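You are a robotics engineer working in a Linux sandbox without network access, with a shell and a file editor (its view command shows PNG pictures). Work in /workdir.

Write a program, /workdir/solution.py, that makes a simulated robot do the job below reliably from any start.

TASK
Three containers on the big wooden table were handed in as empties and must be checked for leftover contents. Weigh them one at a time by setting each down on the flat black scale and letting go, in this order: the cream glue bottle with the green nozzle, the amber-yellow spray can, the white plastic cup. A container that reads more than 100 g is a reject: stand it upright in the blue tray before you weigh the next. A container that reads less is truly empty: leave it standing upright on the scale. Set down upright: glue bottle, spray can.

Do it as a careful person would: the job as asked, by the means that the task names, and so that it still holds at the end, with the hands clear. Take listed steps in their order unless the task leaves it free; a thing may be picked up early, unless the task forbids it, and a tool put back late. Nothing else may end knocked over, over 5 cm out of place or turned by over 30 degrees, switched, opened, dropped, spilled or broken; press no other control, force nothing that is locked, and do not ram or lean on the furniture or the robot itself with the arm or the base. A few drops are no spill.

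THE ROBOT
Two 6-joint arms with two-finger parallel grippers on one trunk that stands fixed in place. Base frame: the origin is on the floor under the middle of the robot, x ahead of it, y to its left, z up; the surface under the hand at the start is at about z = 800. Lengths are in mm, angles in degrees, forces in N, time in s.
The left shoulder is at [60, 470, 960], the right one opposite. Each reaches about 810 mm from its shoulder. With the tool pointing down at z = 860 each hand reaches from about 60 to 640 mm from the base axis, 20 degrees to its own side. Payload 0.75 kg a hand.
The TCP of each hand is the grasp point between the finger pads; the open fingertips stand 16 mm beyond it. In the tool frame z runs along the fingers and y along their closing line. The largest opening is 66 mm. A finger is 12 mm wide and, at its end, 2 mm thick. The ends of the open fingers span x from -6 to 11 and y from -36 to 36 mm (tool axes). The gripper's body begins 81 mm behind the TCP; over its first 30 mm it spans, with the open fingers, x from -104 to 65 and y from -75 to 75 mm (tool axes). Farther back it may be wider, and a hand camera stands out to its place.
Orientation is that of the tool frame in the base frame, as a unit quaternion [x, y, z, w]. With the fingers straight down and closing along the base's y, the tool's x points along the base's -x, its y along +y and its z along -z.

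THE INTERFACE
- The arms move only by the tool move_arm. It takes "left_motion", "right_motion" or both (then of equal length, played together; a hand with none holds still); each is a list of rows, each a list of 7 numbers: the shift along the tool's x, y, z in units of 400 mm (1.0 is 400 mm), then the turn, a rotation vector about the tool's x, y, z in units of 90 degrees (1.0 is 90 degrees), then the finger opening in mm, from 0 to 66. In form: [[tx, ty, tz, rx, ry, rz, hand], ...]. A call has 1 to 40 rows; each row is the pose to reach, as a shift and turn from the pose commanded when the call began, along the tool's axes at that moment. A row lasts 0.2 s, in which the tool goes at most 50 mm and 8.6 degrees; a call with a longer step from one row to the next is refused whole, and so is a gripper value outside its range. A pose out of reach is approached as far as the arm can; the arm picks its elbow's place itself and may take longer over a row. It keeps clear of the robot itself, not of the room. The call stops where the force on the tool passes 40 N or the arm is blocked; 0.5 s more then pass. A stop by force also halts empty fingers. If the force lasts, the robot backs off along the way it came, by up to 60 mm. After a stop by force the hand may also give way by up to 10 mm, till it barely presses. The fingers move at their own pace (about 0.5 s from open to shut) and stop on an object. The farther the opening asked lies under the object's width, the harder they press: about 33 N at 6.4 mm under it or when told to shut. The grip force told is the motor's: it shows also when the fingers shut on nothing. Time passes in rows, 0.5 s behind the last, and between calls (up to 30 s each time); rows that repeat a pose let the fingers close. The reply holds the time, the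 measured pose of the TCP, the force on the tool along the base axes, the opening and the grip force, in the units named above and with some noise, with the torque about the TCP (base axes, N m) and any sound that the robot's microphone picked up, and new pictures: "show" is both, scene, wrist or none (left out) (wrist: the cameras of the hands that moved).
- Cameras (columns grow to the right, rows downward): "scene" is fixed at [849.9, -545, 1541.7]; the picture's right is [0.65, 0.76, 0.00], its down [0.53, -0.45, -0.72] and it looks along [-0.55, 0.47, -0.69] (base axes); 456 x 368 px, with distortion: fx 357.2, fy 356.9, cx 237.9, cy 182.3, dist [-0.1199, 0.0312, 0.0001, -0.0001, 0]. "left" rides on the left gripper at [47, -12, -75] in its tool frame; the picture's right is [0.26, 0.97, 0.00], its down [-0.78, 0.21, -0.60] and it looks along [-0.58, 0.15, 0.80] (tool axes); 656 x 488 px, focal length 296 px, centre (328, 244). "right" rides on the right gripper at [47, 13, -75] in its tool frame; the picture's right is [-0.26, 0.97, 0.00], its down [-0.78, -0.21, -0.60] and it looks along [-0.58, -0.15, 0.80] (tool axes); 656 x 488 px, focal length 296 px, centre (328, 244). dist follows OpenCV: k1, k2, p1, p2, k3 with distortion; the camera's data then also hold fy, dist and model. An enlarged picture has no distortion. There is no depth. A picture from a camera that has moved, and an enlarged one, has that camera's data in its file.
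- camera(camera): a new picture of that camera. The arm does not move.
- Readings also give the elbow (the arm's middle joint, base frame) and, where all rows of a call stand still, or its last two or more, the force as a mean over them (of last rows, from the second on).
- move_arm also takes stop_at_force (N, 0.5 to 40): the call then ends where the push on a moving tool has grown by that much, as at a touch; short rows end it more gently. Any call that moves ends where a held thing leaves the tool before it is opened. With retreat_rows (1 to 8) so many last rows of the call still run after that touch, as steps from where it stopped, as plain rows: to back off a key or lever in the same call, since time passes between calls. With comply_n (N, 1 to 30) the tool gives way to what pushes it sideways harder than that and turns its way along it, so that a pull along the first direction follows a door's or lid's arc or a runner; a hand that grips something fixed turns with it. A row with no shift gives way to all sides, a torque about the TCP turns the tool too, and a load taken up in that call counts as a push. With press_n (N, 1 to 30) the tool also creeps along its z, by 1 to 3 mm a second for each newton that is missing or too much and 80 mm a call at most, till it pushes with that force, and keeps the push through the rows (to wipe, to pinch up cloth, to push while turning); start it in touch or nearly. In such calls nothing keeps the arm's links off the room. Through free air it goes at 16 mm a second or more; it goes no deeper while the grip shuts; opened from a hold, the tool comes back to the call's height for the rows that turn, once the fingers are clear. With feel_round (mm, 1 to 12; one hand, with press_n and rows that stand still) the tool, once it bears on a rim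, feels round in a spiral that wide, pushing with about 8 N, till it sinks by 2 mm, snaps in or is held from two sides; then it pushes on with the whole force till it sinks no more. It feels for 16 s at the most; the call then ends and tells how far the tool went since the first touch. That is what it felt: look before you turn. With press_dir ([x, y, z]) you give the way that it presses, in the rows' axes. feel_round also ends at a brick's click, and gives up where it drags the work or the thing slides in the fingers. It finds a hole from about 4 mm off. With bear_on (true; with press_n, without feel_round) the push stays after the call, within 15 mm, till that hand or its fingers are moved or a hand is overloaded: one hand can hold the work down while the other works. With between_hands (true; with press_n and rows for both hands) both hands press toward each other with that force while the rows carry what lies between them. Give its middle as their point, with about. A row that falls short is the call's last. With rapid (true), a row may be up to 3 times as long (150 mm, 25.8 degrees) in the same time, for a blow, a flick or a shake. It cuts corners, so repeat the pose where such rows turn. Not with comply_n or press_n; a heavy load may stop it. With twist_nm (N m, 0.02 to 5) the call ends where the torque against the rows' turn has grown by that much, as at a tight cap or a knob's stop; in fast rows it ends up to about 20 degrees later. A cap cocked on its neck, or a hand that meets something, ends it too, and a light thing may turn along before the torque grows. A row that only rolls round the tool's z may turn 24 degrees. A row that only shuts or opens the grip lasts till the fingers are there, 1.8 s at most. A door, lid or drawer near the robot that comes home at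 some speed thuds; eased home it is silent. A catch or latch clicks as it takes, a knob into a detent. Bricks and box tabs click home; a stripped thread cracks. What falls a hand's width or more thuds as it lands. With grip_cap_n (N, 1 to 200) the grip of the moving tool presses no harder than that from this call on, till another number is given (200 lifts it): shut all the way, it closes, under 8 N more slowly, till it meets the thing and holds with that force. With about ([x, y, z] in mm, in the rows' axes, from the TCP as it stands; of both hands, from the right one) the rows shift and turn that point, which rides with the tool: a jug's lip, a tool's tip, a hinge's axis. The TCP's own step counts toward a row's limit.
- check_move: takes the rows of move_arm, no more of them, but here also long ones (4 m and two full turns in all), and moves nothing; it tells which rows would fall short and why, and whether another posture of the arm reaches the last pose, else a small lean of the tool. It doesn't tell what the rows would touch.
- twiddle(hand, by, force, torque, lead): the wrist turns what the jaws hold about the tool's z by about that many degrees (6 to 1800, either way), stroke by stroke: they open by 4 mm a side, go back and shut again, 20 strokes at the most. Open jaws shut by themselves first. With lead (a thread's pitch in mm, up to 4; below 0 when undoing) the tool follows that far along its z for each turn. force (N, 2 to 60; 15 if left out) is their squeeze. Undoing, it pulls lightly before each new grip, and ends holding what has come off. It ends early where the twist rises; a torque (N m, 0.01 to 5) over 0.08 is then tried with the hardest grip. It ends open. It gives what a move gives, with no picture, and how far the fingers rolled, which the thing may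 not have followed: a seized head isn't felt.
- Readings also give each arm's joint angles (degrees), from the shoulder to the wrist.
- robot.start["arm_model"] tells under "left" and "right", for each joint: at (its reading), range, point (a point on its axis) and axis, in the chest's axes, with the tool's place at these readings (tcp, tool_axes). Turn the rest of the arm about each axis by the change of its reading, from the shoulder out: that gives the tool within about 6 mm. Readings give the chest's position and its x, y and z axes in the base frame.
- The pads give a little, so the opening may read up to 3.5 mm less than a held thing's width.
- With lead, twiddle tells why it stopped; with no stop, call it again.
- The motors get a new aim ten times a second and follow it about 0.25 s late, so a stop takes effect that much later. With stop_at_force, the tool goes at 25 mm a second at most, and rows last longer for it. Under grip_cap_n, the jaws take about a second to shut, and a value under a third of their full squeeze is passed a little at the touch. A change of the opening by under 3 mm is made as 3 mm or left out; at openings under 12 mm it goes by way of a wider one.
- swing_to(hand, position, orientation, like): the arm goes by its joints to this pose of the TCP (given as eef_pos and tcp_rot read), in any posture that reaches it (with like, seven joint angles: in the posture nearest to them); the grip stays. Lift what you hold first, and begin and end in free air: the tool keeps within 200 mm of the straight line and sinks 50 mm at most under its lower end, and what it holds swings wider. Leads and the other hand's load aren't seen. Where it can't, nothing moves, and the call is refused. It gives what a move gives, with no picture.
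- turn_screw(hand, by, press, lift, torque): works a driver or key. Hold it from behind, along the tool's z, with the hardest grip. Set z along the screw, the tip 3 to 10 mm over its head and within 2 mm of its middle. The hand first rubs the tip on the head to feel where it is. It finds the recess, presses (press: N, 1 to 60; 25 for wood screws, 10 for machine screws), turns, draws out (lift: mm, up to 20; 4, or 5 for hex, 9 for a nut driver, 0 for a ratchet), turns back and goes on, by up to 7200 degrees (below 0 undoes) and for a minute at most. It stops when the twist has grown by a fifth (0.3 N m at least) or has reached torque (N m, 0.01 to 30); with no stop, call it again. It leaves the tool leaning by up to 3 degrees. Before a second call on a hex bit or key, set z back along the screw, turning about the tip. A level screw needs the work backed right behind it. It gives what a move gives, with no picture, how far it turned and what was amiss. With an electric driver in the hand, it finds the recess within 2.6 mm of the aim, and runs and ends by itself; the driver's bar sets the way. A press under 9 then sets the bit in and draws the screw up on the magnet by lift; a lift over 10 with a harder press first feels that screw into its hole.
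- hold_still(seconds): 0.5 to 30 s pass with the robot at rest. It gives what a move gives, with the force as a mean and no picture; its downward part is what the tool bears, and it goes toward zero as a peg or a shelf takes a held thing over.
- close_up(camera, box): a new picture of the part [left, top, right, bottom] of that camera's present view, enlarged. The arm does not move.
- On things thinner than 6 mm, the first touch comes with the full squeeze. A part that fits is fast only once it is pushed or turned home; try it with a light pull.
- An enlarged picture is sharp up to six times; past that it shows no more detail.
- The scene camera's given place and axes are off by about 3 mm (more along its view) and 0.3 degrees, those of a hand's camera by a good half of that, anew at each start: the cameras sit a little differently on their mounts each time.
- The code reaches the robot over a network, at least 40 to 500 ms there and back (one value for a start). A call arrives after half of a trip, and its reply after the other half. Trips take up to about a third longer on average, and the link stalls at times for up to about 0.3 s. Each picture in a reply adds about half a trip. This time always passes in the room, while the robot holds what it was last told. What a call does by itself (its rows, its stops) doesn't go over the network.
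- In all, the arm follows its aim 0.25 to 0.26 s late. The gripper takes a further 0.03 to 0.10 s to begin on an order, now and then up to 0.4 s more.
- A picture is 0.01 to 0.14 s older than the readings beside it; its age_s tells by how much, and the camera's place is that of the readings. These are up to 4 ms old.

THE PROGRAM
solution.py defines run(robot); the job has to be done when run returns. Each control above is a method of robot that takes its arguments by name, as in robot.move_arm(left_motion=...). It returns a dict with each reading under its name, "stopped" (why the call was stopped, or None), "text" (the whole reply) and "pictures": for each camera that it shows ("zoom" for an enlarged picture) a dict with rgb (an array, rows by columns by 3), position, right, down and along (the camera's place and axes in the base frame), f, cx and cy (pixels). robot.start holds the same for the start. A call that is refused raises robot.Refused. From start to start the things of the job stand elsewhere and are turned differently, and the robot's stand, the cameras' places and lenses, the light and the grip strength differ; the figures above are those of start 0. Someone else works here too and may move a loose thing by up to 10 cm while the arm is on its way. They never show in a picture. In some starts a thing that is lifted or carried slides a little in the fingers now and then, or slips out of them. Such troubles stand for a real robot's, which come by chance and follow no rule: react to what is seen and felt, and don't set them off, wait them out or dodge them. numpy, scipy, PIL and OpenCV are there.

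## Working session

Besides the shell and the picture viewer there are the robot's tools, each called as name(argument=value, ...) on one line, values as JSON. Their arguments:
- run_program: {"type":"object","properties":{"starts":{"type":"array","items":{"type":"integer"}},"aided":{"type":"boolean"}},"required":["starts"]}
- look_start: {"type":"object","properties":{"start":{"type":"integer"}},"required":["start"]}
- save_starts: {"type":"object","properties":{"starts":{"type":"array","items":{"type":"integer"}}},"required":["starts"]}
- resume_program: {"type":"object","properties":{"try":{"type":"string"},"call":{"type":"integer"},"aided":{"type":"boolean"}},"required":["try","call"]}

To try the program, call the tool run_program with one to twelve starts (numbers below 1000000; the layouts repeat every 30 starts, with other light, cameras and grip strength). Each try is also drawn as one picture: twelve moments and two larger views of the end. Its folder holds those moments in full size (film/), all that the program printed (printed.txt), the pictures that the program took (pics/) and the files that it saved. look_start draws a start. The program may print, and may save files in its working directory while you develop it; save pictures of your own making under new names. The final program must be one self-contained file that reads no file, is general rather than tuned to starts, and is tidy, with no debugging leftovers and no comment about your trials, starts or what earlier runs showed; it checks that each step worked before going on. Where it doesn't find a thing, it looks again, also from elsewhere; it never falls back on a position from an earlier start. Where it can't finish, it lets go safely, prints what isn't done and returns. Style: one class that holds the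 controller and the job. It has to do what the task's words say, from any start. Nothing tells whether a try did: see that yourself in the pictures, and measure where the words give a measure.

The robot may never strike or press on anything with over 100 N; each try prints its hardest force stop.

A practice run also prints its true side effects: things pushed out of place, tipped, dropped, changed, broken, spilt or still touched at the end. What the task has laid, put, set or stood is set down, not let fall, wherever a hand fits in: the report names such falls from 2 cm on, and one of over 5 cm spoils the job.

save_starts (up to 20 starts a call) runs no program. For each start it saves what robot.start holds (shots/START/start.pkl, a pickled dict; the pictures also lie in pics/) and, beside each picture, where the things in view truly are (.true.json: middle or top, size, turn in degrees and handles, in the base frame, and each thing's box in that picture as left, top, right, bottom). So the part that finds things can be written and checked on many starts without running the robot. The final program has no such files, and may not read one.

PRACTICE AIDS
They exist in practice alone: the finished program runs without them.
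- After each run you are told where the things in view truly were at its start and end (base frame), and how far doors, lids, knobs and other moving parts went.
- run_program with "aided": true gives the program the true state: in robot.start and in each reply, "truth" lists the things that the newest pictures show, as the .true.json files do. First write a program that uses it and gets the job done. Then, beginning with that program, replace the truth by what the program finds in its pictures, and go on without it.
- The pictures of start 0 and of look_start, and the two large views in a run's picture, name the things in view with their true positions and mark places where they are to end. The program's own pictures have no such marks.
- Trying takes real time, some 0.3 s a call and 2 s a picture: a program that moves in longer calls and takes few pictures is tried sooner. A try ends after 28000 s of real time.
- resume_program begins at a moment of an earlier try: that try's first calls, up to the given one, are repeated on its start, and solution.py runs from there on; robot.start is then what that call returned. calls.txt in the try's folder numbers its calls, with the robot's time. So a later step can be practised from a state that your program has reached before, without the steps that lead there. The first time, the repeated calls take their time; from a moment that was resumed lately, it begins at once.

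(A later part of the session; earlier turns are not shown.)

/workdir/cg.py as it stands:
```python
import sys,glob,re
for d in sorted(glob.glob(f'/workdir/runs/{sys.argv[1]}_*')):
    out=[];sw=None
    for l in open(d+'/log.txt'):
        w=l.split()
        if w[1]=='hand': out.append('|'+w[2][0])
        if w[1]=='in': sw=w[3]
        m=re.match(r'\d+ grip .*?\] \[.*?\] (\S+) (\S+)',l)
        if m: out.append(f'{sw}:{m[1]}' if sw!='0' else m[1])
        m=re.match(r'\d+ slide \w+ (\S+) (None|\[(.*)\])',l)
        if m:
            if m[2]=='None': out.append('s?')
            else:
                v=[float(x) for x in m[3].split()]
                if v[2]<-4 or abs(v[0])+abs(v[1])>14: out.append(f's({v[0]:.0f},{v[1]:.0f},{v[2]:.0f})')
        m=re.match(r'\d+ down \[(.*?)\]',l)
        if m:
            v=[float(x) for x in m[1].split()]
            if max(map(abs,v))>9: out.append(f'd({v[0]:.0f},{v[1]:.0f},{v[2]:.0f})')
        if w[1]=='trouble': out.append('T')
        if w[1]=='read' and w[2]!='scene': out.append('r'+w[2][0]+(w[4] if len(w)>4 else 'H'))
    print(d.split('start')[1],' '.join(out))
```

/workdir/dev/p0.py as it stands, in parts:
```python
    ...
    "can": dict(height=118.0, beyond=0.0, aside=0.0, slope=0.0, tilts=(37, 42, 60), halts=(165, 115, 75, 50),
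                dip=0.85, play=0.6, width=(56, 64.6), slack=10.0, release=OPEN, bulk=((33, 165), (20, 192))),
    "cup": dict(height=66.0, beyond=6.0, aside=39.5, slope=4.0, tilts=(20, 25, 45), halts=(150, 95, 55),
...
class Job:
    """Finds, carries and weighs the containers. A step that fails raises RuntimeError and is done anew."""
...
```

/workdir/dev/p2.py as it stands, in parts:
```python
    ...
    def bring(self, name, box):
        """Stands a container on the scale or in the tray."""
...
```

run_program(starts=[42,43,45,48,52,58,31,33,34,49])

```text
start 42: the program ran to its end; ended at 248 s after 180 calls; force stops 0; side effects: none; picture: runs/017_start42/film.png
truly, at the start (base frame, mm): glue bottle middle [382.0, 289.0, 902.0], turned -1.0 degrees; parts scale pan top [518.0, 25.0, 818.0], turned -90.0 degrees; picking tray top [430.0, -320.0, 804.0], turned -85.0 degrees; lacquer spray can middle [484.0, 187.0, 888.0], turned -175.0 degrees; mixing cup middle [348.0, -40.0, 840.0], turned -90.0 degrees; lacquer spray can nozzle middle [484.0, 187.0, 985.0], slid to -0.0 (shut 0.0, open 5.0); picking tray middle [430.0, -320.0, 825.0], turned -85.0 degrees; parts scale tare button middle [414.0, -30.0, 819.0], slid to -0.0 (shut 0.0, open 2.0); parts scale middle [500.0, 25.0, 809.0], turned -90.0 degrees; poplar keystone middle [650.0, -200.0, 815.0], turned -85.0 degrees; rough poplar panel middle [670.0, -410.0, 809.0], turned -88.0 degrees; walnut test board middle [780.0, -210.0, 811.0], turned -87.0 degrees
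truly, at the end (base frame, mm): glue bottle middle [468.0, -395.0, 906.0], turned -71.0 degrees; parts scale pan top [518.0, 25.0, 818.0], turned -90.0 degrees; picking tray top [430.0, -320.0, 804.0], turned -85.0 degrees; lacquer spray can middle [393.0, -290.0, 892.0], turned 126.0 degrees; mixing cup middle [503.0, 22.0, 858.0], turned -75.0 degrees; lacquer spray can nozzle middle [393.0, -290.0, 989.0], slid to -0.0 (shut 0.0, open 5.0); picking tray middle [430.0, -320.0, 825.0], turned -85.0 degrees
truly, parts that move: lacquer spray can nozzle slides from 0 (shut) to 5 (open) mm: -0 at the start, -0 to -0 on the way, -0 at the end; parts scale tare button slides from 0 (shut) to 2 (open) mm: -0 at the start, -0 to -0 on the way, -0 at the end; doweled stile left dowel slides from 0 (shut) to 14 (open) mm: 0 at the start, 0 to 0 on the way, 0 at the end; cordless driver switch slides from 0 (shut) to 12 (open) mm: 0 at the start, 0 to 0 on the way, 0 at the end; cordless driver direction switch slides from 0 (shut) to 12 (open) mm: 0 at the start, 0 to 0 on the way, 0 at the end
bottle: stopped in row 5 (left hand): the held thing left the tool; the commanded pose is now the measured one
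bottle: 420 g
can: 390 g
cup: 25 g
Done: bottle stands on the tray, can stands on the tray, cup stands on the scale

start 43: the program ran to its end; ended at 312 s after 245 calls; force stops 0; side effects: none; picture: runs/017_start43/film.png
truly, at the start (base frame, mm): glue bottle middle [274.0, 168.0, 902.0], turned -138.0 degrees; parts scale pan top [418.0, -25.0, 818.0], turned -90.0 degrees; picking tray top [350.0, -350.0, 804.0], turned -90.0 degrees; lacquer spray can middle [436.0, 224.0, 888.0], turned 151.0 degrees; mixing cup middle [248.0, -90.0, 840.0], turned -90.0 degrees; lacquer spray can nozzle middle [436.0, 224.0, 985.0], slid to -0.0 (shut 0.0, open 5.0); parts scale tare button middle [314.0, -80.0, 819.0], slid to -0.0 (shut 0.0, open 2.0); parts scale middle [400.0, -25.0, 809.0], turned -90.0 degrees; picking tray middle [350.0, -350.0, 825.0], turned -90.0 degrees; poplar keystone middle [550.0, -250.0, 815.0], turned -85.0 degrees
truly, at the end (base frame, mm): glue bottle middle [378.0, -432.0, 906.0], turned 177.0 degrees; parts scale pan top [418.0, -25.0, 818.0], turned -90.0 degrees; picking tray top [350.0, -350.0, 804.0], turned -90.0 degrees; lacquer spray can middle [317.0, -284.0, 892.0], turned 130.0 degrees; mixing cup middle [422.0, -19.0, 858.0], turned -96.0 degrees; lacquer spray can nozzle middle [317.0, -284.0, 989.0], slid to -0.0 (shut 0.0, open 5.0); picking tray middle [350.0, -350.0, 825.0], turned -90.0 degrees; parts scale tare button middle [314.0, -80.0, 819.0], slid to -0.0 (shut 0.0, open 2.0); poplar keystone middle [550.0, -250.0, 815.0], turned -85.0 degrees
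truly, parts that move: lacquer spray can nozzle slides from 0 (shut) to 5 (open) mm: -0 at the start, -0 to -0 on the way, -0 at the end; parts scale tare button slides from 0 (shut) to 2 (open) mm: -0 at the start, -0 to -0 on the way, -0 at the end; doweled stile left dowel slides from 0 (shut) to 14 (open) mm: 0 at the start, 0 to 0 on the way, 0 at the end; cordless driver switch slides from 0 (shut) to 12 (open) mm: 0 at the start, 0 to 0 on the way, 0 at the end; cordless driver direction switch slides from 0 (shut) to 12 (open) mm: 0 at the start, 0 to 0 on the way, 0 at the end
bottle: 420 g
can: 390 g
can: the grip missed
cup: 25 g
Done: bottle stands on the tray, can stands on the tray, cup stands on the scale

start 45: the program ran to its end; ended at 308 s after 188 calls; force stops 0; side effects: none; picture: runs/017_start45/film.png
truly, at the start (base frame, mm): glue bottle middle [389.0, 288.0, 902.0], turned 119.0 degrees; parts scale pan top [468.0, 25.0, 818.0], turned -90.0 degrees; picking tray top [375.0, -312.0, 804.0], turned -96.0 degrees; lacquer spray can middle [496.0, 299.0, 888.0], turned -48.0 degrees; mixing cup middle [298.0, -40.0, 840.0], turned -90.0 degrees; parts scale tare button middle [364.0, -30.0, 819.0], slid to -0.0 (shut 0.0, open 2.0); lacquer spray can nozzle middle [496.0, 299.0, 985.0], slid to -0.0 (shut 0.0, open 5.0); parts scale middle [450.0, 25.0, 809.0], turned -90.0 degrees; picking tray middle [375.0, -312.0, 825.0], turned -96.0 degrees; poplar keystone middle [600.0, -200.0, 815.0], turned -85.0 degrees
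truly, at the end (base frame, mm): glue bottle middle [393.0, -404.0, 906.0], turned 51.0 degrees; parts scale pan top [468.0, 25.0, 818.0], turned -90.0 degrees; picking tray top [375.0, -312.0, 804.0], turned -96.0 degrees; lacquer spray can middle [374.0, -253.0, 892.0], turned -73.0 degrees; mixing cup middle [464.0, 23.0, 858.0], turned -61.0 degrees; lacquer spray can nozzle middle [374.0, -253.0, 989.0], slid to -0.0 (shut 0.0, open 5.0); picking tray middle [375.0, -312.0, 825.0], turned -96.0 degrees; parts scale tare button middle [364.0, -30.0, 819.0], slid to -0.0 (shut 0.0, open 2.0)
truly, parts that move: parts scale tare button slides from 0 (shut) to 2 (open) mm: -0 at the start, -0 to -0 on the way, -0 at the end; lacquer spray can nozzle slides from 0 (shut) to 5 (open) mm: -0 at the start, -0 to -0 on the way, -0 at the end; cordless driver switch slides from 0 (shut) to 12 (open) mm: 0 at the start, 0 to 0 on the way, 0 at the end; doweled stile left dowel slides from 0 (shut) to 14 (open) mm: 0 at the start, 0 to 0 on the way, 0 at the end
bottle: 420 g
can: 390 g
cup: 25 g
Done: bottle stands on the tray, can stands on the tray, cup stands on the scale

start 48: the program ran to its end; ended at 277 s after 223 calls; force stops 0; side effects: none; picture: runs/017_start48/film.png
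truly, at the start (base frame, mm): glue bottle middle [401.0, 188.0, 902.0], turned 51.0 degrees; parts scale pan top [518.0, 25.0, 818.0], turned -90.0 degrees; picking tray top [450.0, -300.0, 804.0], turned -90.0 degrees; lacquer spray can middle [572.0, 289.0, 888.0], turned -95.0 degrees; mixing cup middle [348.0, -40.0, 840.0], turned -90.0 degrees; parts scale tare button middle [414.0, -30.0, 819.0], slid to -0.0 (shut 0.0, open 2.0); parts scale middle [500.0, 25.0, 809.0], turned -90.0 degrees; lacquer spray can nozzle middle [572.0, 289.0, 985.0], slid to -0.0 (shut 0.0, open 5.0); picking tray middle [450.0, -300.0, 825.0], turned -90.0 degrees; poplar keystone middle [650.0, -200.0, 815.0], turned -85.0 degrees
truly, at the end (base frame, mm): glue bottle middle [488.0, -386.0, 906.0], turned -8.0 degrees; parts scale pan top [518.0, 25.0, 818.0], turned -90.0 degrees; picking tray top [450.0, -300.0, 804.0], turned -90.0 degrees; lacquer spray can middle [428.0, -283.0, 892.0], turned -165.0 degrees; mixing cup middle [493.0, 27.0, 858.0], turned -71.0 degrees; lacquer spray can nozzle middle [428.0, -283.0, 989.0], slid to -0.0 (shut 0.0, open 5.0); picking tray middle [450.0, -300.0, 825.0], turned -90.0 degrees
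truly, parts that move: parts scale tare button slides from 0 (shut) to 2 (open) mm: -0 at the start, -0 to -0 on the way, -0 at the end; lacquer spray can nozzle slides from 0 (shut) to 5 (open) mm: -0 at the start, -0 to -0 on the way, -0 at the end; doweled stile left dowel slides from 0 (shut) to 14 (open) mm: 0 at the start, 0 to 0 on the way, 0 at the end; cordless driver switch slides from 0 (shut) to 12 (open) mm: 0 at the start, 0 to 0 on the way, 0 at the end
bottle: 420 g
can: 390 g
cup: 25 g
Done: bottle stands on the tray, can stands on the tray, cup stands on the scale

start 52: the program ran to its end; ended at 242 s after 164 calls; force stops 0; side effects: none; picture: runs/017_start52/film.png
truly, at the start (base frame, mm): glue bottle middle [374.0, 213.0, 902.0], turned 92.0 degrees; parts scale pan top [518.0, 25.0, 818.0], turned -90.0 degrees; picking tray top [448.0, -417.0, 804.0], turned -94.0 degrees; lacquer spray can middle [449.0, 305.0, 888.0], turned 53.0 degrees; mixing cup middle [348.0, -40.0, 840.0], turned -90.0 degrees; lacquer spray can nozzle middle [449.0, 305.0, 985.0], slid to -0.0 (shut 0.0, open 5.0); parts scale middle [500.0, 25.0, 809.0], turned -90.0 degrees; picking tray middle [448.0, -417.0, 825.0], turned -94.0 degrees; poplar keystone middle [650.0, -200.0, 815.0], turned -85.0 degrees
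truly, at the end (base frame, mm): glue bottle middle [487.0, -503.0, 906.0], turned 12.0 degrees; parts scale pan top [518.0, 25.0, 818.0], turned -90.0 degrees; picking tray top [448.0, -417.0, 804.0], turned -94.0 degrees; lacquer spray can middle [430.0, -420.0, 892.0], turned -47.0 degrees; mixing cup middle [494.0, 28.0, 858.0], turned -73.0 degrees; lacquer spray can nozzle middle [430.0, -420.0, 989.0], slid to -0.0 (shut 0.0, open 5.0); picking tray middle [448.0, -417.0, 825.0], turned -94.0 degrees
truly, parts that move: lacquer spray can nozzle slides from 0 (shut) to 5 (open) mm: -0 at the start, -0 to -0 on the way, -0 at the end; parts scale tare button slides from 0 (shut) to 2 (open) mm: -0 at the start, -0 to -0 on the way, -0 at the end; cordless driver direction switch slides from 0 (shut) to 12 (open) mm: 0 at the start, 0 to 0 on the way, 0 at the end; cordless driver switch slides from 0 (shut) to 12 (open) mm: 0 at the start, 0 to 0 on the way, 0 at the end; doweled stile right dowel slides from 0 (shut) to 14 (open) mm: 0 at the start, 0 to 0 on the way, 0 at the end; cordless driver bit turns from 0 (shut) to 360 (open) degrees: 0 at the start, 0 to 0 on the way, 0 at the end; doweled stile left dowel slides from 0 (shut) to 14 (open) mm: 0 at the start, 0 to 0 on the way, 0 at the end
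bottle: 420 g
can: 390 g
cup: 25 g
Done: bottle stands on the tray, can stands on the tray, cup stands on the scale

start 58: the program ran to its end; ended at 286 s after 191 calls; force stops 0; side effects: none; picture: runs/017_start58/film.png
truly, at the start (base frame, mm): glue bottle middle [436.0, 303.0, 902.0], turned 158.0 degrees; parts scale pan top [518.0, 25.0, 818.0], turned -90.0 degrees; picking tray top [450.0, -300.0, 804.0], turned -90.0 degrees; lacquer spray can middle [487.0, 180.0, 888.0], turned 58.0 degrees; mixing cup middle [348.0, -40.0, 840.0], turned -90.0 degrees; lacquer spray can nozzle middle [487.0, 180.0, 985.0], slid to -0.0 (shut 0.0, open 5.0); parts scale tare button middle [414.0, -30.0, 819.0], slid to -0.0 (shut 0.0, open 2.0); picking tray middle [450.0, -300.0, 825.0], turned -90.0 degrees; parts scale middle [500.0, 25.0, 809.0], turned -90.0 degrees; poplar keystone middle [650.0, -200.0, 815.0], turned -85.0 degrees
truly, at the end (base frame, mm): glue bottle middle [485.0, -395.0, 906.0], turned 95.0 degrees; picking tray top [450.0, -300.0, 804.0], turned -90.0 degrees; lacquer spray can middle [426.0, -289.0, 892.0], turned 6.0 degrees; mixing cup middle [509.0, 20.0, 858.0], turned -69.0 degrees; lacquer spray can nozzle middle [426.0, -289.0, 989.0], slid to -0.0 (shut 0.0, open 5.0); picking tray middle [450.0, -300.0, 825.0], turned -90.0 degrees
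truly, parts that move: lacquer spray can nozzle slides from 0 (shut) to 5 (open) mm: -0 at the start, -0 to -0 on the way, -0 at the end; parts scale tare button slides from 0 (shut) to 2 (open) mm: -0 at the start, -0 to -0 on the way, -0 at the end; doweled stile left dowel slides from 0 (shut) to 14 (open) mm: 0 at the start, 0 to 0 on the way, 0 at the end; cordless driver switch slides from 0 (shut) to 12 (open) mm: 0 at the start, 0 to 0 on the way, 0 at the end
bottle: 420 g
bottle: stopped in row 6 (right hand): the held thing left the tool; the commanded pose is now the measured one
can: 390 g
cup: 25 g
Done: bottle stands on the tray, can stands on the tray, cup stands on the scale

start 31: the program ran to its end; ended at 228 s after 187 calls; force stops 0; side effects: none; picture: runs/017_start31/film.png
truly, at the start (base frame, mm): glue bottle middle [327.0, 249.0, 902.0], turned 80.0 degrees; parts scale pan top [418.0, 75.0, 818.0], turned -90.0 degrees; picking tray top [350.0, -250.0, 804.0], turned -90.0 degrees; lacquer spray can middle [444.0, 272.0, 888.0], turned -37.0 degrees; mixing cup middle [248.0, 10.0, 840.0], turned -90.0 degrees; lacquer spray can nozzle middle [444.0, 272.0, 985.0], slid to -0.0 (shut 0.0, open 5.0); parts scale tare button middle [314.0, 20.0, 819.0], slid to -0.0 (shut 0.0, open 2.0); parts scale middle [400.0, 75.0, 809.0], turned -90.0 degrees; picking tray middle [350.0, -250.0, 825.0], turned -90.0 degrees; poplar keystone middle [550.0, -150.0, 815.0], turned -85.0 degrees
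truly, at the end (base frame, mm): glue bottle middle [385.0, -333.0, 906.0], turned 23.0 degrees; parts scale pan top [418.0, 75.0, 818.0], turned -90.0 degrees; picking tray top [350.0, -250.0, 804.0], turned -90.0 degrees; lacquer spray can middle [343.0, -184.0, 892.0], turned -87.0 degrees; mixing cup middle [409.0, 67.0, 858.0], turned -67.0 degrees; lacquer spray can nozzle middle [343.0, -184.0, 989.0], slid to -0.0 (shut 0.0, open 5.0); picking tray middle [350.0, -250.0, 825.0], turned -90.0 degrees; parts scale middle [400.0, 75.0, 809.0], turned -90.0 degrees; parts scale tare button middle [314.0, 20.0, 819.0], slid to -0.0 (shut 0.0, open 2.0)
truly, parts that move: lacquer spray can nozzle slides from 0 (shut) to 5 (open) mm: -0 at the start, -0 to -0 on the way, -0 at the end; parts scale tare button slides from 0 (shut) to 2 (open) mm: -0 at the start, -0 to -0 on the way, -0 at the end; doweled stile left dowel slides from 0 (shut) to 14 (open) mm: 0 at the start, 0 to 0 on the way, 0 at the end; cordless driver direction switch slides from 0 (shut) to 12 (open) mm: 0 at the start, 0 to 0 on the way, 0 at the end; cordless driver switch slides from 0 (shut) to 12 (open) mm: 0 at the start, 0 to 0 on the way, 0 at the end
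bottle: 420 g
can: 390 g
cup: 25 g
Done: bottle stands on the tray, can stands on the tray, cup stands on the scale

start 33: the program ran to its end; ended at 209 s after 166 calls; force stops 0; side effects: none; picture: runs/017_start33/film.png
truly, at the start (base frame, mm): glue bottle middle [382.0, 161.0, 902.0], turned -20.0 degrees; parts scale pan top [468.0, -25.0, 818.0], turned -90.0 degrees; picking tray top [376.0, -372.0, 804.0], turned -88.0 degrees; lacquer spray can middle [510.0, 175.0, 888.0], turned 153.0 degrees; mixing cup middle [298.0, -90.0, 840.0], turned -90.0 degrees; lacquer spray can nozzle middle [510.0, 175.0, 985.0], slid to -0.0 (shut 0.0, open 5.0); parts scale tare button middle [364.0, -80.0, 819.0], slid to -0.0 (shut 0.0, open 2.0); picking tray middle [376.0, -372.0, 825.0], turned -88.0 degrees; parts scale middle [450.0, -25.0, 809.0], turned -90.0 degrees; poplar keystone middle [600.0, -250.0, 815.0], turned -85.0 degrees
truly, at the end (base frame, mm): glue bottle middle [407.0, -462.0, 906.0], turned -71.0 degrees; parts scale pan top [468.0, -25.0, 818.0], turned -90.0 degrees; picking tray top [376.0, -372.0, 804.0], turned -88.0 degrees; lacquer spray can middle [363.0, -329.0, 892.0], turned 107.0 degrees; mixing cup middle [473.0, -13.0, 858.0], turned -53.0 degrees; lacquer spray can nozzle middle [363.0, -329.0, 989.0], slid to -0.0 (shut 0.0, open 5.0); picking tray middle [376.0, -372.0, 825.0], turned -88.0 degrees; parts scale tare button middle [364.0, -80.0, 819.0], slid to -0.0 (shut 0.0, open 2.0)
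truly, parts that move: lacquer spray can nozzle slides from 0 (shut) to 5 (open) mm: -0 at the start, -0 to -0 on the way, -0 at the end; parts scale tare button slides from 0 (shut) to 2 (open) mm: -0 at the start, -0 to -0 on the way, -0 at the end; cordless driver direction switch slides from 0 (shut) to 12 (open) mm: 0 at the start, 0 to 0 on the way, 0 at the end; cordless driver switch slides from 0 (shut) to 12 (open) mm: 0 at the start, 0 to 0 on the way, 0 at the end; doweled stile left dowel slides from 0 (shut) to 14 (open) mm: 0 at the start, 0 to 0 on the way, 0 at the end
bottle: 420 g
can: 390 g
cup: 25 g
Done: bottle stands on the tray, can stands on the tray, cup stands on the scale

start 34: the program ran to its end; ended at 306 s after 248 calls; force stops 0; side effects: none; picture: runs/017_start34/film.png
truly, at the start (base frame, mm): glue bottle middle [316.0, 259.0, 902.0], turned 11.0 degrees; parts scale pan top [468.0, -25.0, 818.0], turned -90.0 degrees; picking tray top [387.0, -465.0, 804.0], turned -84.0 degrees; lacquer spray can middle [496.0, 275.0, 888.0], turned 20.0 degrees; mixing cup middle [298.0, -90.0, 840.0], turned -90.0 degrees; parts scale tare button middle [364.0, -80.0, 819.0], slid to -0.0 (shut 0.0, open 2.0); parts scale middle [450.0, -25.0, 809.0], turned -90.0 degrees; lacquer spray can nozzle middle [496.0, 275.0, 985.0], slid to -0.0 (shut 0.0, open 5.0); poplar keystone middle [600.0, -250.0, 815.0], turned -85.0 degrees; picking tray middle [387.0, -465.0, 825.0], turned -84.0 degrees; rough poplar panel middle [620.0, -460.0, 809.0], turned -88.0 degrees; walnut test board middle [730.0, -260.0, 811.0], turned -87.0 degrees; sander battery pack middle [784.0, -277.0, 880.0], turned 10.0 degrees
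truly, at the end (base frame, mm): glue bottle middle [355.0, -546.0, 906.0], turned -64.0 degrees; parts scale pan top [468.0, -25.0, 818.0], turned -90.0 degrees; picking tray top [387.0, -465.0, 804.0], turned -84.0 degrees; lacquer spray can middle [427.0, -412.0, 892.0], turned -3.0 degrees; mixing cup middle [457.0, -14.0, 858.0], turned -93.0 degrees; lacquer spray can nozzle middle [427.0, -412.0, 989.0], slid to -0.0 (shut 0.0, open 5.0); picking tray middle [387.0, -465.0, 825.0], turned -84.0 degrees; parts scale tare button middle [364.0, -80.0, 819.0], slid to -0.0 (shut 0.0, open 2.0)
truly, parts that move: parts scale tare button slides from 0 (shut) to 2 (open) mm: -0 at the start, -0 to -0 on the way, -0 at the end; lacquer spray can nozzle slides from 0 (shut) to 5 (open) mm: -0 at the start, -0 to -0 on the way, -0 at the end; cordless driver direction switch slides from 0 (shut) to 12 (open) mm: 0 at the start, 0 to 0 on the way, 0 at the end; cordless driver switch slides from 0 (shut) to 12 (open) mm: 0 at the start, 0 to 0 on the way, 0 at the end; cordless driver bit turns from 0 (shut) to 360 (open) degrees: 0 at the start, 0 to 0 on the way, 0 at the end; doweled stile right dowel slides from 0 (shut) to 14 (open) mm: 0 at the start, 0 to 0 on the way, 0 at the end
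bottle: 420 g
can: 390 g
can: it slid in the fingers
cup: 25 g
Done: bottle stands on the tray, can stands on the tray, cup stands on the scale

start 49: the program ran to its end; ended at 223 s after 177 calls; force stops 0; side effects: none; picture: runs/017_start49/film.png
truly, at the start (base frame, mm): glue bottle middle [308.0, 231.0, 902.0], turned -88.0 degrees; parts scale pan top [418.0, 75.0, 818.0], turned -90.0 degrees; picking tray top [335.0, -240.0, 804.0], turned 85.0 degrees; lacquer spray can middle [451.0, 259.0, 888.0], turned 128.0 degrees; mixing cup middle [248.0, 10.0, 840.0], turned -90.0 degrees; lacquer spray can nozzle middle [451.0, 259.0, 985.0], slid to -0.0 (shut 0.0, open 5.0); parts scale tare button middle [314.0, 20.0, 819.0], slid to -0.0 (shut 0.0, open 2.0); picking tray middle [335.0, -240.0, 825.0], turned 85.0 degrees; parts scale middle [400.0, 75.0, 809.0], turned -90.0 degrees; poplar keystone middle [550.0, -150.0, 815.0], turned -85.0 degrees
truly, at the end (base frame, mm): glue bottle middle [371.0, -332.0, 906.0], turned -139.0 degrees; parts scale pan top [418.0, 75.0, 818.0], turned -90.0 degrees; picking tray top [335.0, -240.0, 804.0], turned 85.0 degrees; lacquer spray can middle [365.0, -151.0, 892.0], turned 89.0 degrees; mixing cup middle [403.0, 70.0, 858.0], turned -64.0 degrees; lacquer spray can nozzle middle [365.0, -151.0, 989.0], slid to -0.0 (shut 0.0, open 5.0); picking tray middle [335.0, -240.0, 825.0], turned 85.0 degrees; parts scale middle [400.0, 75.0, 809.0], turned -90.0 degrees; parts scale tare button middle [314.0, 20.0, 819.0], slid to -0.0 (shut 0.0, open 2.0)
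truly, parts that move: lacquer spray can nozzle slides from 0 (shut) to 5 (open) mm: -0 at the start, -0 to -0 on the way, -0 at the end; parts scale tare button slides from 0 (shut) to 2 (open) mm: -0 at the start, -0 to -0 on the way, -0 at the end; doweled stile left dowel slides from 0 (shut) to 14 (open) mm: 0 at the start, 0 to 0 on the way, 0 at the end
bottle: 420 g
can: 390 g
cup: 25 g
Done: bottle stands on the tray, can stands on the tray, cup stands on the scale
```

```bash
cd /workdir && python cg.py 017 | cut -c1-400; cat lg.sh
```

```text
31 |l 27.2 rl0.91 rl0.91 |r 27.5 |l 63.9 rl0.9 rl0.9 |r 65.1 -15:63.4 |l 4.1 rl0.9 rl0.91
33 |l 27.6 |r 27.6 |l 64.4 s(9,-11,4) s(6,-12,5) |r 63.7 |l 7.0 s? s?
34 |l 29.2 |r 27.8 |l 64.4 |r 65.1 -15:65.5 -23:65.1 -8:64.0 s(-4,-2,-32) T |r 63.6 s(3,0,-5) |r 5.2 s? s?
42 |l 27.7 T |l 27.4 rl0.9 rl0.9 |r 28.1 |l 63.8 rl0.89 rl0.9 |r 63.5 |l 8.0 s? s? rl0.9 rl0.9
43 |l 28.7 rl0.9 rl0.9 |r 27.7 |l 63.6 rl0.89 rl0.89 |r 65.4 -15:65.4 -23:65.4 -8:65.5 T |r 64.0 |r 3.2 rl0.89 rl0.89
45 |l 27.0 |r 28.2 |l 63.5 |r 65.0 -15:65.3 -23:63.7 |l 5.0 s? s?
48 |l 25.8 rl0.9 rl0.9 |r 27.2 |l 65.0 15:64.0 d(6,-10,-4) rl0.89 rl0.89 |r 64.8 -15:64.5 |l 7.0 s? s? rl0.89 rl0.89
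49 |l 27.4 |r 29.7 |l 63.7 |r 65.3 -15:63.4 |l 4.3 s? s? rl0.91 rl0.91
52 |l 26.3 |r 28.1 |l 63.7 |r 64.1 |l 7.6 s? s?
58 |l 27.6 rl0.9 rl0.9 |r 28.0 T |r 28.0 |l 63.4 rl0.89 rl0.9 |r 64.0 |l 6.8 s? s? rl0.91 rl0.91
#!/bin/sh
# usage: lg.sh run_start [pattern]
grep -v -E "search" /workdir/runs/$1/log.txt | grep -E "${2:-.}" | cut -c1-150
```

```bash
cd /workdir && ./lg.sh 017_start43 | sed -n '/hand right/,$p' | grep -n -E " can |in |grip|trouble" | sed -n 1,70p | cut -c1-140
```

```text
5:56 in 43 0 [-2.   0.8  0.4] [418.7 -35.8 988.9] [-10.6 -13.   -2. ] 65.9 0.0 [ 0. 29.  0.]
6:59 grip [420.3 -33.6 991.7] [-2.6 -3.   3.7] 27.7 20.8 [ 0. 28.  0.]
13:91 sight left can [ 12.    0.2 159.8] 2.3 [438.2 218.9 804.6] 0.58 [ 0.3 -0.8 -1.5] [-0. 38.  2.]
14:93 sight left can [ -1.1   2.7 112.4] 2.5 [438.4 221.3 805. ] 0.56 [-0.4 -0.6 -2.2] [ 0. 30. -2.]
15:94 sight left can [-6.3  1.6 72.2] 0.1 [438.3 223.8 805.1] 0.59 [-1.2 -0.2 -3.1] [ 0. 24. -2.]
16:97 sight left can [-26.4   1.8  14.8] -0.4 [437.4 224.5 806.1] 0.61 [-1.3  0.1 -3.4] [-1. 11.  0.]
17:100 in 40 0 [0.5 0.9 0. ] [436.9 223.6 924.1] [-10.8   5.9  -0.6] 65.9 0.1 [-1. 14. -0.]
18:102 grip [437.5 223.9 924.4] [-6.6  2.7  1.7] 63.6 20.9 [ 0. 14. -2.]
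19:106 slide can 0.66 [ 1.9 -5.4  0.7]
21:112 slide can 0.64 [ 4.9 -7.3  2. ]
28:139 sight right can [ -0.3   7.6 176.5] 11.3 [414.1 -12.7 823.6] 0.6 [ 0.5 -1.2  0.1] [-0. 48.  1.]
29:141 sight right can [ -1.6  -4.1 102.8] -2.5 [410.  -21.3 827. ] 0.6 [1.1 0.2 0.9] [-0. 39.  1.]
30:142 sight right can [ 0.6 -4.6 72.5] -3.3 [408.5 -23.5 827.5] 0.59 [1.2 0.8 1.3] [ 0. 37.  0.]
31:144 sight right can [-17.1  -1.4  15.4] -0.5 [406.9 -26.2 828.3] 0.61 [1.4 1.8 1.8] [ 0. 26. -0.]
32:147 in 38 0 [-1.7  1.3  3. ] [408.6 -27.5 943.3] [-10.5 -15.4  -2.6] 65.9 1.1 [-0. 28.  0.]
33:149 grip [409.  -27.1 943.6] [ -8.6 -10.2  -0.3] 65.4 21.0 [-0. 28.  1.]
34:157 sight right can [  4.1   8.3 193. ] 11.9 [419.2  -7.9 822. ] 0.6 [ 1.4 -1.2  0.6] [-19.  52.  31.]
35:159 sight right can [ -4.   -8.7 103.5] -3.9 [413.7 -16.4 824.3] 0.59 [2.4 0.2 1.2] [-20.  45.  34.]
36:160 sight right can [-0.3 -3.5 73.7] -0.2 [412.6 -17.1 825.3] 0.58 [2.5 0.5 1.4] [-20.  41.  35.]
37:163 sight right can [-23.9   0.2  14. ] 1.2 [410.7 -17.8 824.9] 0.59 [2.3 1.2 1.2] [-24.  31.  39.]
38:164 sight right can [-24.6   0.5  13.6] 1.5 [410.5 -17.8 824.9] 0.6 [2.2 1.3 1.2] [-24.  31.  39.]
39:166 sight right can [-26.3   0.3  12.5] 1.4 [410.5 -17.5 825.1] 0.6 [2.2 1.4 1.2] [-24.  31.  39.]
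40:167 sight right can [-27.2  -0.4  11.3] 0.6 [411.  -17.7 824.9] 0.63 [2.2 1.4 1.2] [-24.  31.  39.]
41:168 sight right can [-27.4  -1.   11.4] -0.0 [410.6 -17.7 824.8] 0.64 [2.2 1.5 1.2] [-24.  31.  39.]
42:171 in 38 -15 [ 1.4 -1.2  1.2] [409.2 -16.5 941.6] [ -9.6 -11.5  -1.6] 65.9 0.1 [-20.  35.  34.]
43:174 grip [410.3 -16.8 942. ] [-5.9 -6.3  0. ] 65.4 20.9 [-20.  34.  34.]
44:181 sight right can [ -6.2   4.1 187.1] 8.8 [424.4  -6.1 818.6] 0.59 [ 1.8 -0.4  0.3] [-26.  57.  47.]
45:183 sight right can [  1.2  -6.2 122.2] -1.8 [421.4 -11.8 820.2] 0.57 [2.8 0.1 1.5] [-27.  49.  48.]
46:185 sight right can [ 2.4 -4.  69.5] -0.6 [418.5 -12.6 823.6] 0.54 [2.7 0.3 1.4] [-27.  46.  48.]
47:188 sight right can [-24.8  -0.8  14.2] 0.3 [417.1 -12.7 823.2] 0.52 [2.4 0.9 1.1] [-32.  37.  53.]
48:190 in 38 -23 [-1.3  0.4  0.5] [418.4 -13.1 940.7] [-10.6 -16.4  -1.9] 65.9 0.1 [-28.  39.  48.]
49:193 grip [419.3 -12.9 940.9] [ -9.4 -13.6  -1.1] 65.4 21.4 [-28.  39.  48.]
50:200 sight right can [-16.1  -6.8 188.9] -4.1 [434.2  -3.9 824.4] 0.61 [ 1.6 -1.   0.5] [-11.  48.  20.]
51:202 sight right can [  5.2  -2.8 116.7] 1.2 [428.5 -12.  825.3] 0.58 [2.2 0.3 1.5] [-11.  42.  19.]
52:204 sight right can [ 0.6 -2.7 72.5] 0.0 [426.7 -13.7 826.7] 0.58 [2.2 0.8 1.6] [-11.  38.  19.]
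53:207 sight right can [-24.1  -0.   14.1] 1.1 [424.3 -14.6 826.1] 0.64 [1.9 1.8 1.5] [-14.  29.  22.]
54:208 sight right can [-24.6   0.2  13.6] 1.4 [424.2 -14.8 826.2] 0.66 [1.9 2.  1.5] [-14.  29.  22.]
55:210 sight right can [-25.1   0.4  13.4] 1.7 [424.3 -14.6 826.2] 0.66 [1.9 2.  1.5] [-14.  29.  22.]
56:211 sight right can [-25.3  -1.1  13.5] 0.2 [424.2 -14.4 826.2] 0.66 [1.8 2.1 1.5] [-14.  29.  23.]
57:214 in 38 -8 [ 2.2 -1.   1.6] [422.  -13.4 942.6] [-11.1 -12.8  -1.2] 65.9 0.0 [-12.  33.  19.]
58:215 grip [423.1 -13.7 942.7] [ -9.4 -13.5  -0.5] 65.5 20.6 [-12.  33.  19.]
59:219 trouble the grip missed [ 357.1  -75.4 1062.6] [-0.1 -0.6 -8.7] 65.9 0.1 [-11.  49.  19.]
61:230 sight right can [ -3.4   3.8 176.8] 7.9 [437.5  -2.7 825.7] 0.61 [0.8 0.4 1.1] [-0. 46.  1.]
62:232 sight right can [  1.   -2.7 105.9] -0.4 [434.5  -8.2 825.3] 0.59 [1.2 1.5 1.7] [-0. 41.  0.]
63:233 sight right can [ 2.5 -2.7 73. ] -0.8 [433.3 -10.  826.7] 0.59 [1.3 1.9 1.9] [-1. 36.  0.]
64:236 sight right can [-24.4  -1.6  12.9] -0.3 [431.6 -11.5 827.5] 0.7 [1.2 2.5 1.9] [ 0. 26.  0.]
65:239 in 39 0 [0.1 0.6 0.5] [431.5 -12.1 945. ] [-12.3 -13.5  -1.9] 65.9 0.0 [ 0. 31. -0.]
66:242 grip [432.7 -12.  945.1] [-6.1 -6.6  1.6] 64.0 21.2 [ 1. 31. -1.]
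67:245 slide can 0.62 [-0.1 -1.3  0.8]
69:250 slide can 0.48 [4.2 2.3 1.4]
77:279 in 29 0 [-0.9 -0.   0.8] [205.9 -65.1 871.2] [ -4.4 -11.3   2.4] 65.9 0.1 [-8. 20.  5.]
78:282 grip [206.8 -63.6 872.3] [-1.6 -7.3  1.7] 3.2 21.1 [-9. 20.  5.]
```

```bash
cd /workdir && ./lg.sh 017_start42 | sed -n 1,16p; ./lg.sh 017_start58 | sed -n 14,32p
```

```text
0 hand left
8 sight left bottle [  2.7   3.2 142.5] 5.3 [392.9 286.1 790.4] 0.94 [-0.  0.  0.] [ 1. 37. -1.]
10 sight left bottle [ 3.4 -2.2 81.7] -0.3 [388.7 284.5 792.5] 0.93 [1.4 0.1 0.1] [ 1. 22. -1.]
12 sight left bottle [-7.8 -1.2 40.1] -0.5 [387.3 285.4 795.5] 0.88 [ 1.4 -0.2  0. ] [ 0. 15. -1.]
14 in 48 0 [-0.7  0.4  0.2] [390.6 283.4 961.3] [-10.1   5.8   0.7] 66.1 0.1 [-2.  9.  1.]
17 grip [393.1 282.6 963.8] [-8.4  5.8  1.5] 27.7 21.2 [-4.  8.  3.]
20 trouble stopped in row 5 (left hand): the held thing left the tool; the commanded pose is now the measured one [ 394.7  284.2 1004.9] [ 4.1 -1.6  3
29 hand left
32 sight left bottle [  4.9   1.  134.7] 4.2 [383.9 285.2 789.6] 0.94 [ 0.8 -0.1  0. ] [ 1. 37. -2.]
34 sight left bottle [ 1.  -1.8 79.6] -0.6 [382.  285.4 792.8] 0.94 [ 1.1 -0.5  0. ] [-0. 22. -0.]
36 sight left bottle [-8.3 -0.9 40.2] 0.1 [380.2 286.  795.3] 0.88 [ 1.4 -0.7 -0.2] [ 1. 15. -2.]
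38 in 48 0 [ 0.2 -0.1 -1.2] [382.6 284.5 962.5] [-11.    6.1   0.1] 65.7 0.0 [-0.  9. -1.]
40 grip [384.9 283.  963.8] [-5.9  3.2  2.2] 27.4 22.2 [-1.  9. -0.]
44 slide bottle 0.61 [-0.8  1.5  0.4]
49 carried [ 3.  -2.  36.7] [ 504.4   -6.  1018.6] [-17.7  18.5  -8.9] 27.4 22.2 [-1. 34. -2.]
49 slide bottle 0.66 [-2.4  2.9  1.7]
49 read left 420 0.9
49 read left 420 0.9
54 hand right
58 sight right bottle [ -6.    1.9 150. ] 2.3 [505.3  16.6 817.2] 0.9 [ 0. -0.  0.] [ 0. 26. -0.]
60 sight right bottle [ 0.9  0.7 70. ] 0.2 [497.7  10.1 816.8] 0.85 [-0.4  2.  -0.1] [ 0. 24.  0.]
62 sight right bottle [ 5.7  0.  43.6] -0.1 [495.9   7.8 816.5] 0.77 [-0.4  2.8  0. ] [-0. 24. -0.]
64 in 52 0 [ 0.2 -0.2  1.1] [497.7  10.2 981.4] [-12.2 -13.9   0.3] 66.0 0.1 [-1. 22.  0.]
68 grip [499.3  13.  986.1] [-4.6 -5.6  2.8] 28.0 30.8 [ 0. 21.  0.]
72 trouble stopped in row 6 (right hand): the held thing left the tool; the commanded pose is now the measured one [ 500.1   13.5 1025.4] [-8.  -8.1 -
81 hand right
85 sight right bottle [  8.    1.2 150.3] 0.8 [495.4   3.9 812.1] 0.9 [-0.2  1.7  0. ] [ 0. 31. -1.]
87 sight right bottle [-1.  -1.4 68.8] -1.6 [490.8  -1.2 816.5] 0.85 [-0.2  2.2 -0. ] [-0. 26.  0.]
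89 sight right bottle [ 0.7 -1.7 42.4] -2.1 [489.8  -2.  818.3] 0.8 [-0.3  2.  -0.2] [ 0. 26. -0.]
90 sight right bottle [ 1.9  0.8 41.9] 0.4 [489.7  -2.2 818.2] 0.78 [-0.3  2.  -0.1] [ 1. 26. -1.]
93 in 50 0 [-0.7  1.4 -0.5] [492.4  -1.4 984.7] [-12.1 -13.6  -0.3] 66.0 0.1 [ 1. 25. -1.]
96 grip [493.8   0.2 987.1] [-4.8 -5.5  2.9] 28.0 32.7 [ 1. 25. -1.]
102 slide bottle 0.74 [ 1.9 -2.1  0.9]
110 carried [ 1.4  8.3 97.2] [ 493.4 -385.4 1070. ] [17.1  5.  -3.5] 27.4 30.9 [-23.  29.  34.]
110 slide bottle 0.63 [ 1.4 -5.9  0.1]
```

```bash
cd /workdir && cat dev/e7.py; ls runs | tail -50 | tr '\n' ' '; for d in runs/01[2-5]*; do echo "== $d"; head -c 700 $d/printed.txt; done 2>/dev/null | cut -c1-160 | head -120
```

```text
def run(robot):
    J=Job(robot); J.locate([*BEDS,*ORDER])
    hold=J.choose_hold('can',J.on_box('scale',BEDS['scale']['at'])); hand=hold['hand']
    J.park('right'); f=open('out.txt','w')
    def tr():
        t=[t for t in robot.camera(camera=hand).get('truth',[]) if t['name']=='lacquer spray can']
        return (t[0]['yaw'],t[0]['centre'],t[0]['tilt']) if t else None
    for k in range(10):
        trial=dict(hold,swerve=np.radians(-9+3.3*k)); a=b=c=None
        try:
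            foot=J.close_in(trial); a=tr(); z=J.pose(hand)[0][2]
            J.follow(hand,[(J.grasp_pose(trial,foot)[0],J.pose(hand)[1])],8.0,4.0); b=tr(); z=J.pose(hand)[0][2]-z
            J.grip(hand,0); w=J.width(hand); J.let_go(hand,'can'); c=tr()
            print(k,w,'dz',round(z),a,b,c,file=f)
        except Exception as e:
            print(k,e,a,b,file=f); break
        J.at['can'][:2]=c[1][:2]
    f.close()
009_start10 009_start11 009_start2 009_start5 009_start6 009_start7 009_start8 009_start9 010_start11 010_start5 010_start7 011_start11 012_start11 012_start16 012_start24 012_start5 012_start7 012_start9 013_start16 013_start24 014_start10 014_start14 014_start17 014_start2 014_start20 014_start24 014_start6 014_start8 015_start10 015_start14 015_start6 015_start7 016_start17 016_start21 016_start23 016_start25 016_start26 016_start29 016_start32 016_start8 017_start31 017_start33 017_start34 017_start42 017_start43 017_start45 017_start48 017_start49 017_start52 017_start58 == runs/012_start11
bottle: 420 g
can: 390 g
cup: 25 g
== runs/012_start16
bottle: 420 g
can: 390 g
cup: 25 g
== runs/012_start24
bottle: 420 g
can: 390 g
can: it doesn't stand where it was put
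Traceback (most recent call last):
  File "solution.py", line 895, in run
    Job(robot).work()
    ~~~~~~~~~~~~~~~^^
  File "solution.py", line 878, in work
    self.bring(name, "tray")
    ~~~~~~~~~~^^^^^^^^^^^^^^
  File "solution.py", line 850, in bring
    raise RuntimeError(f"the {name} is not seen standing anywhere")
RuntimeError: the can is not seen standing anywhere
== runs/012_start5
bottle: the grip missed
bottle: 420 g
bottle: stopped in row 3 (right hand): the held thing left the tool; the commanded pose is now the measured one
can: 390 g
cup: 25 g
== runs/012_start7
bottle: 420 g
can: 390 g
cup: 25 g
== runs/012_start9
bottle: 420 g
can: 390 g
cup: 25 g
== runs/013_start16
first (63.7, 31.0) (137.0, [498.0, 237.0, 888.0], 0)
turn 4 (63.9, 31.3) (136.0, [498.0, 236.0, 888.0], 0) -51.7
turn 8 (64.9, 31.2) (136.0, [498.0, 236.0, 888.0], 0) -56.4
turn 12 (65.1, 31.0) (136.0, [499.0, 236.0, 888.0], 0) -60.3
turn 16 (65.3, 29.2) (133.0, [499.0, 235.0, 888.0], 0) -63.8
turn 20 (65.1, 30.2) (131.0, [499.0, 235.0, 888.0], 0) -68.2
turn 24 (64.6, 31.0) (132.0, [500.0, 236.0, 888.0], 0) -72.0
turn 28 (63.9, 31.3) (132.0, [501.0, 236.0, 888.0], 0) -76.3
depth -12 -13.6 (63.7, 31.2) (161.0, [496.0, 238.0, 888.0], 0)
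depth -8 -6.6 (63.5, 30.9) (164.0, [499.0, 236.0, 888.0], 0)
depth -4 -4.9 (63.5, 31.2) (164.0, [500.0, 237.0, 888.0], 0)
depth 0 1.2 (63.5, 30.7) (164.0, [500== runs/013_start24
first (63.6, 26.7) (-179.0, [546.0, 222.0, 888.0], 0)
turn 4 (64.0, 26.9) (-180.0, [546.0, 221.0, 888.0], 0) -66.4
turn 8 (64.7, 26.9) (180.0, [546.0, 221.0, 888.0], 0) -70.1
turn 12 (65.1, 26.4) (179.0, [546.0, 221.0, 888.0], 0) -74.1
turn 16 (65.5, 25.5) (178.0, [546.0, 220.0, 888.0], 0) -78.5
turn 20 (65.5, 26.5) (174.0, [546.0, 220.0, 888.0], 0) -82.7
turn 24 (65.5, 25.9) (171.0, [546.0, 219.0, 888.0], 0) -86.1
turn 28 (65.5, 25.7) (167.0, [547.0, 220.0, 888.0], 0) -90.6
depth -12 -11.3 (64.0, 27.0) (-175.0, [548.0, 223.0, 888.0], 0)
depth -8 -7.2 (64.0, 27.2) (-175.0, [548.0, 222.0, 888.0], 0)
depth -4 -2.6 (64.4, 27.0) (-175.0, [547.0, 222.0, 888.0], 0)
depth 0 1.5 (63.6, 26.9) (-178.0== runs/014_start10
bottle: 420 g
can: 390 g
cup: 25 g
== runs/014_start14
bottle: 420 g
can: 390 g
cup: 25 g
== runs/014_start17
bottle: 420 g
can: 390 g
can: it slid in the fingers
can: stopped in row 11 (right hand): the held thing left the tool; the commanded pose is now the measured one
cup: the grip missed
cup: 25 g
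== runs/014_start2
bottle: 420 g
can: it moved away between the fingers
can: out of reach
can: 390 g
cup: 25 g
== runs/014_start20
bottle: 420 g
can: 390 g
cup: it slid in the fingers
cup: 25 g
== runs/014_start24
bottle: 420 g
can: 390 g
cup: 25 g
== runs/014_start6
bottle: 420 g
can: it moved away between the fingers
can: the left hand fell short by 14 mm
can: 390 g
cup: 25 g
== runs/014_start8
bottle: 420 g
can: the grip missed
can: it slid in the fingers
can: 690 g
can: it moved away between the fingers
can: the right hand fell short by 41 mm
can: it moved away between the fingers
cup: 25 g
== runs/015_start10
== runs/015_start14
== runs/015_start6
== runs/015_start7
```

```bash
cd /workdir && cp solution.py good/v3.py && cat > dev/e8.py <<'EOF'

    def trace(self,tag,*a):
        np.set_printoptions(precision=1,suppress=True,linewidth=200)
        if tag=='hand': self.hand=a[0]
        h=getattr(self,'hand','left'); n=self.now
        f=open('out.txt','a')
        def tr():
            t=[t for t in self.robot.camera(camera=h).get('truth',[]) if t['name']=='lacquer spray can']
            return (t[0]['yaw'],t[0]['centre'],t[0]['tilt']) if t else None
        if tag=='grip': print(h,'grip',n[h+'_gripper_width'],end=' ',file=f)
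        if tag=='down': print('down',tr(),end=' ',file=f)
        if tag=='stands': print('stands',tr(),file=f)
        if tag=='trouble': print('TROUBLE',a,tr(),file=f)
        f.close()

def run(robot):
    J=Job(robot)
    try:
        for k in range(10):
            J.bring('can',['scale','tray'][k%2])
    except Exception as e:
        print('FAIL',e)
EOF
cat dev/p0.py dev/p1.py dev/p2.py dev/e8.py | sed 's/width=(56, 64.6)/width=(56, 66.5)/' > solution.py && python -c "import ast;ast.parse(open('solution.py').read())"
```

```text
(no output)
```

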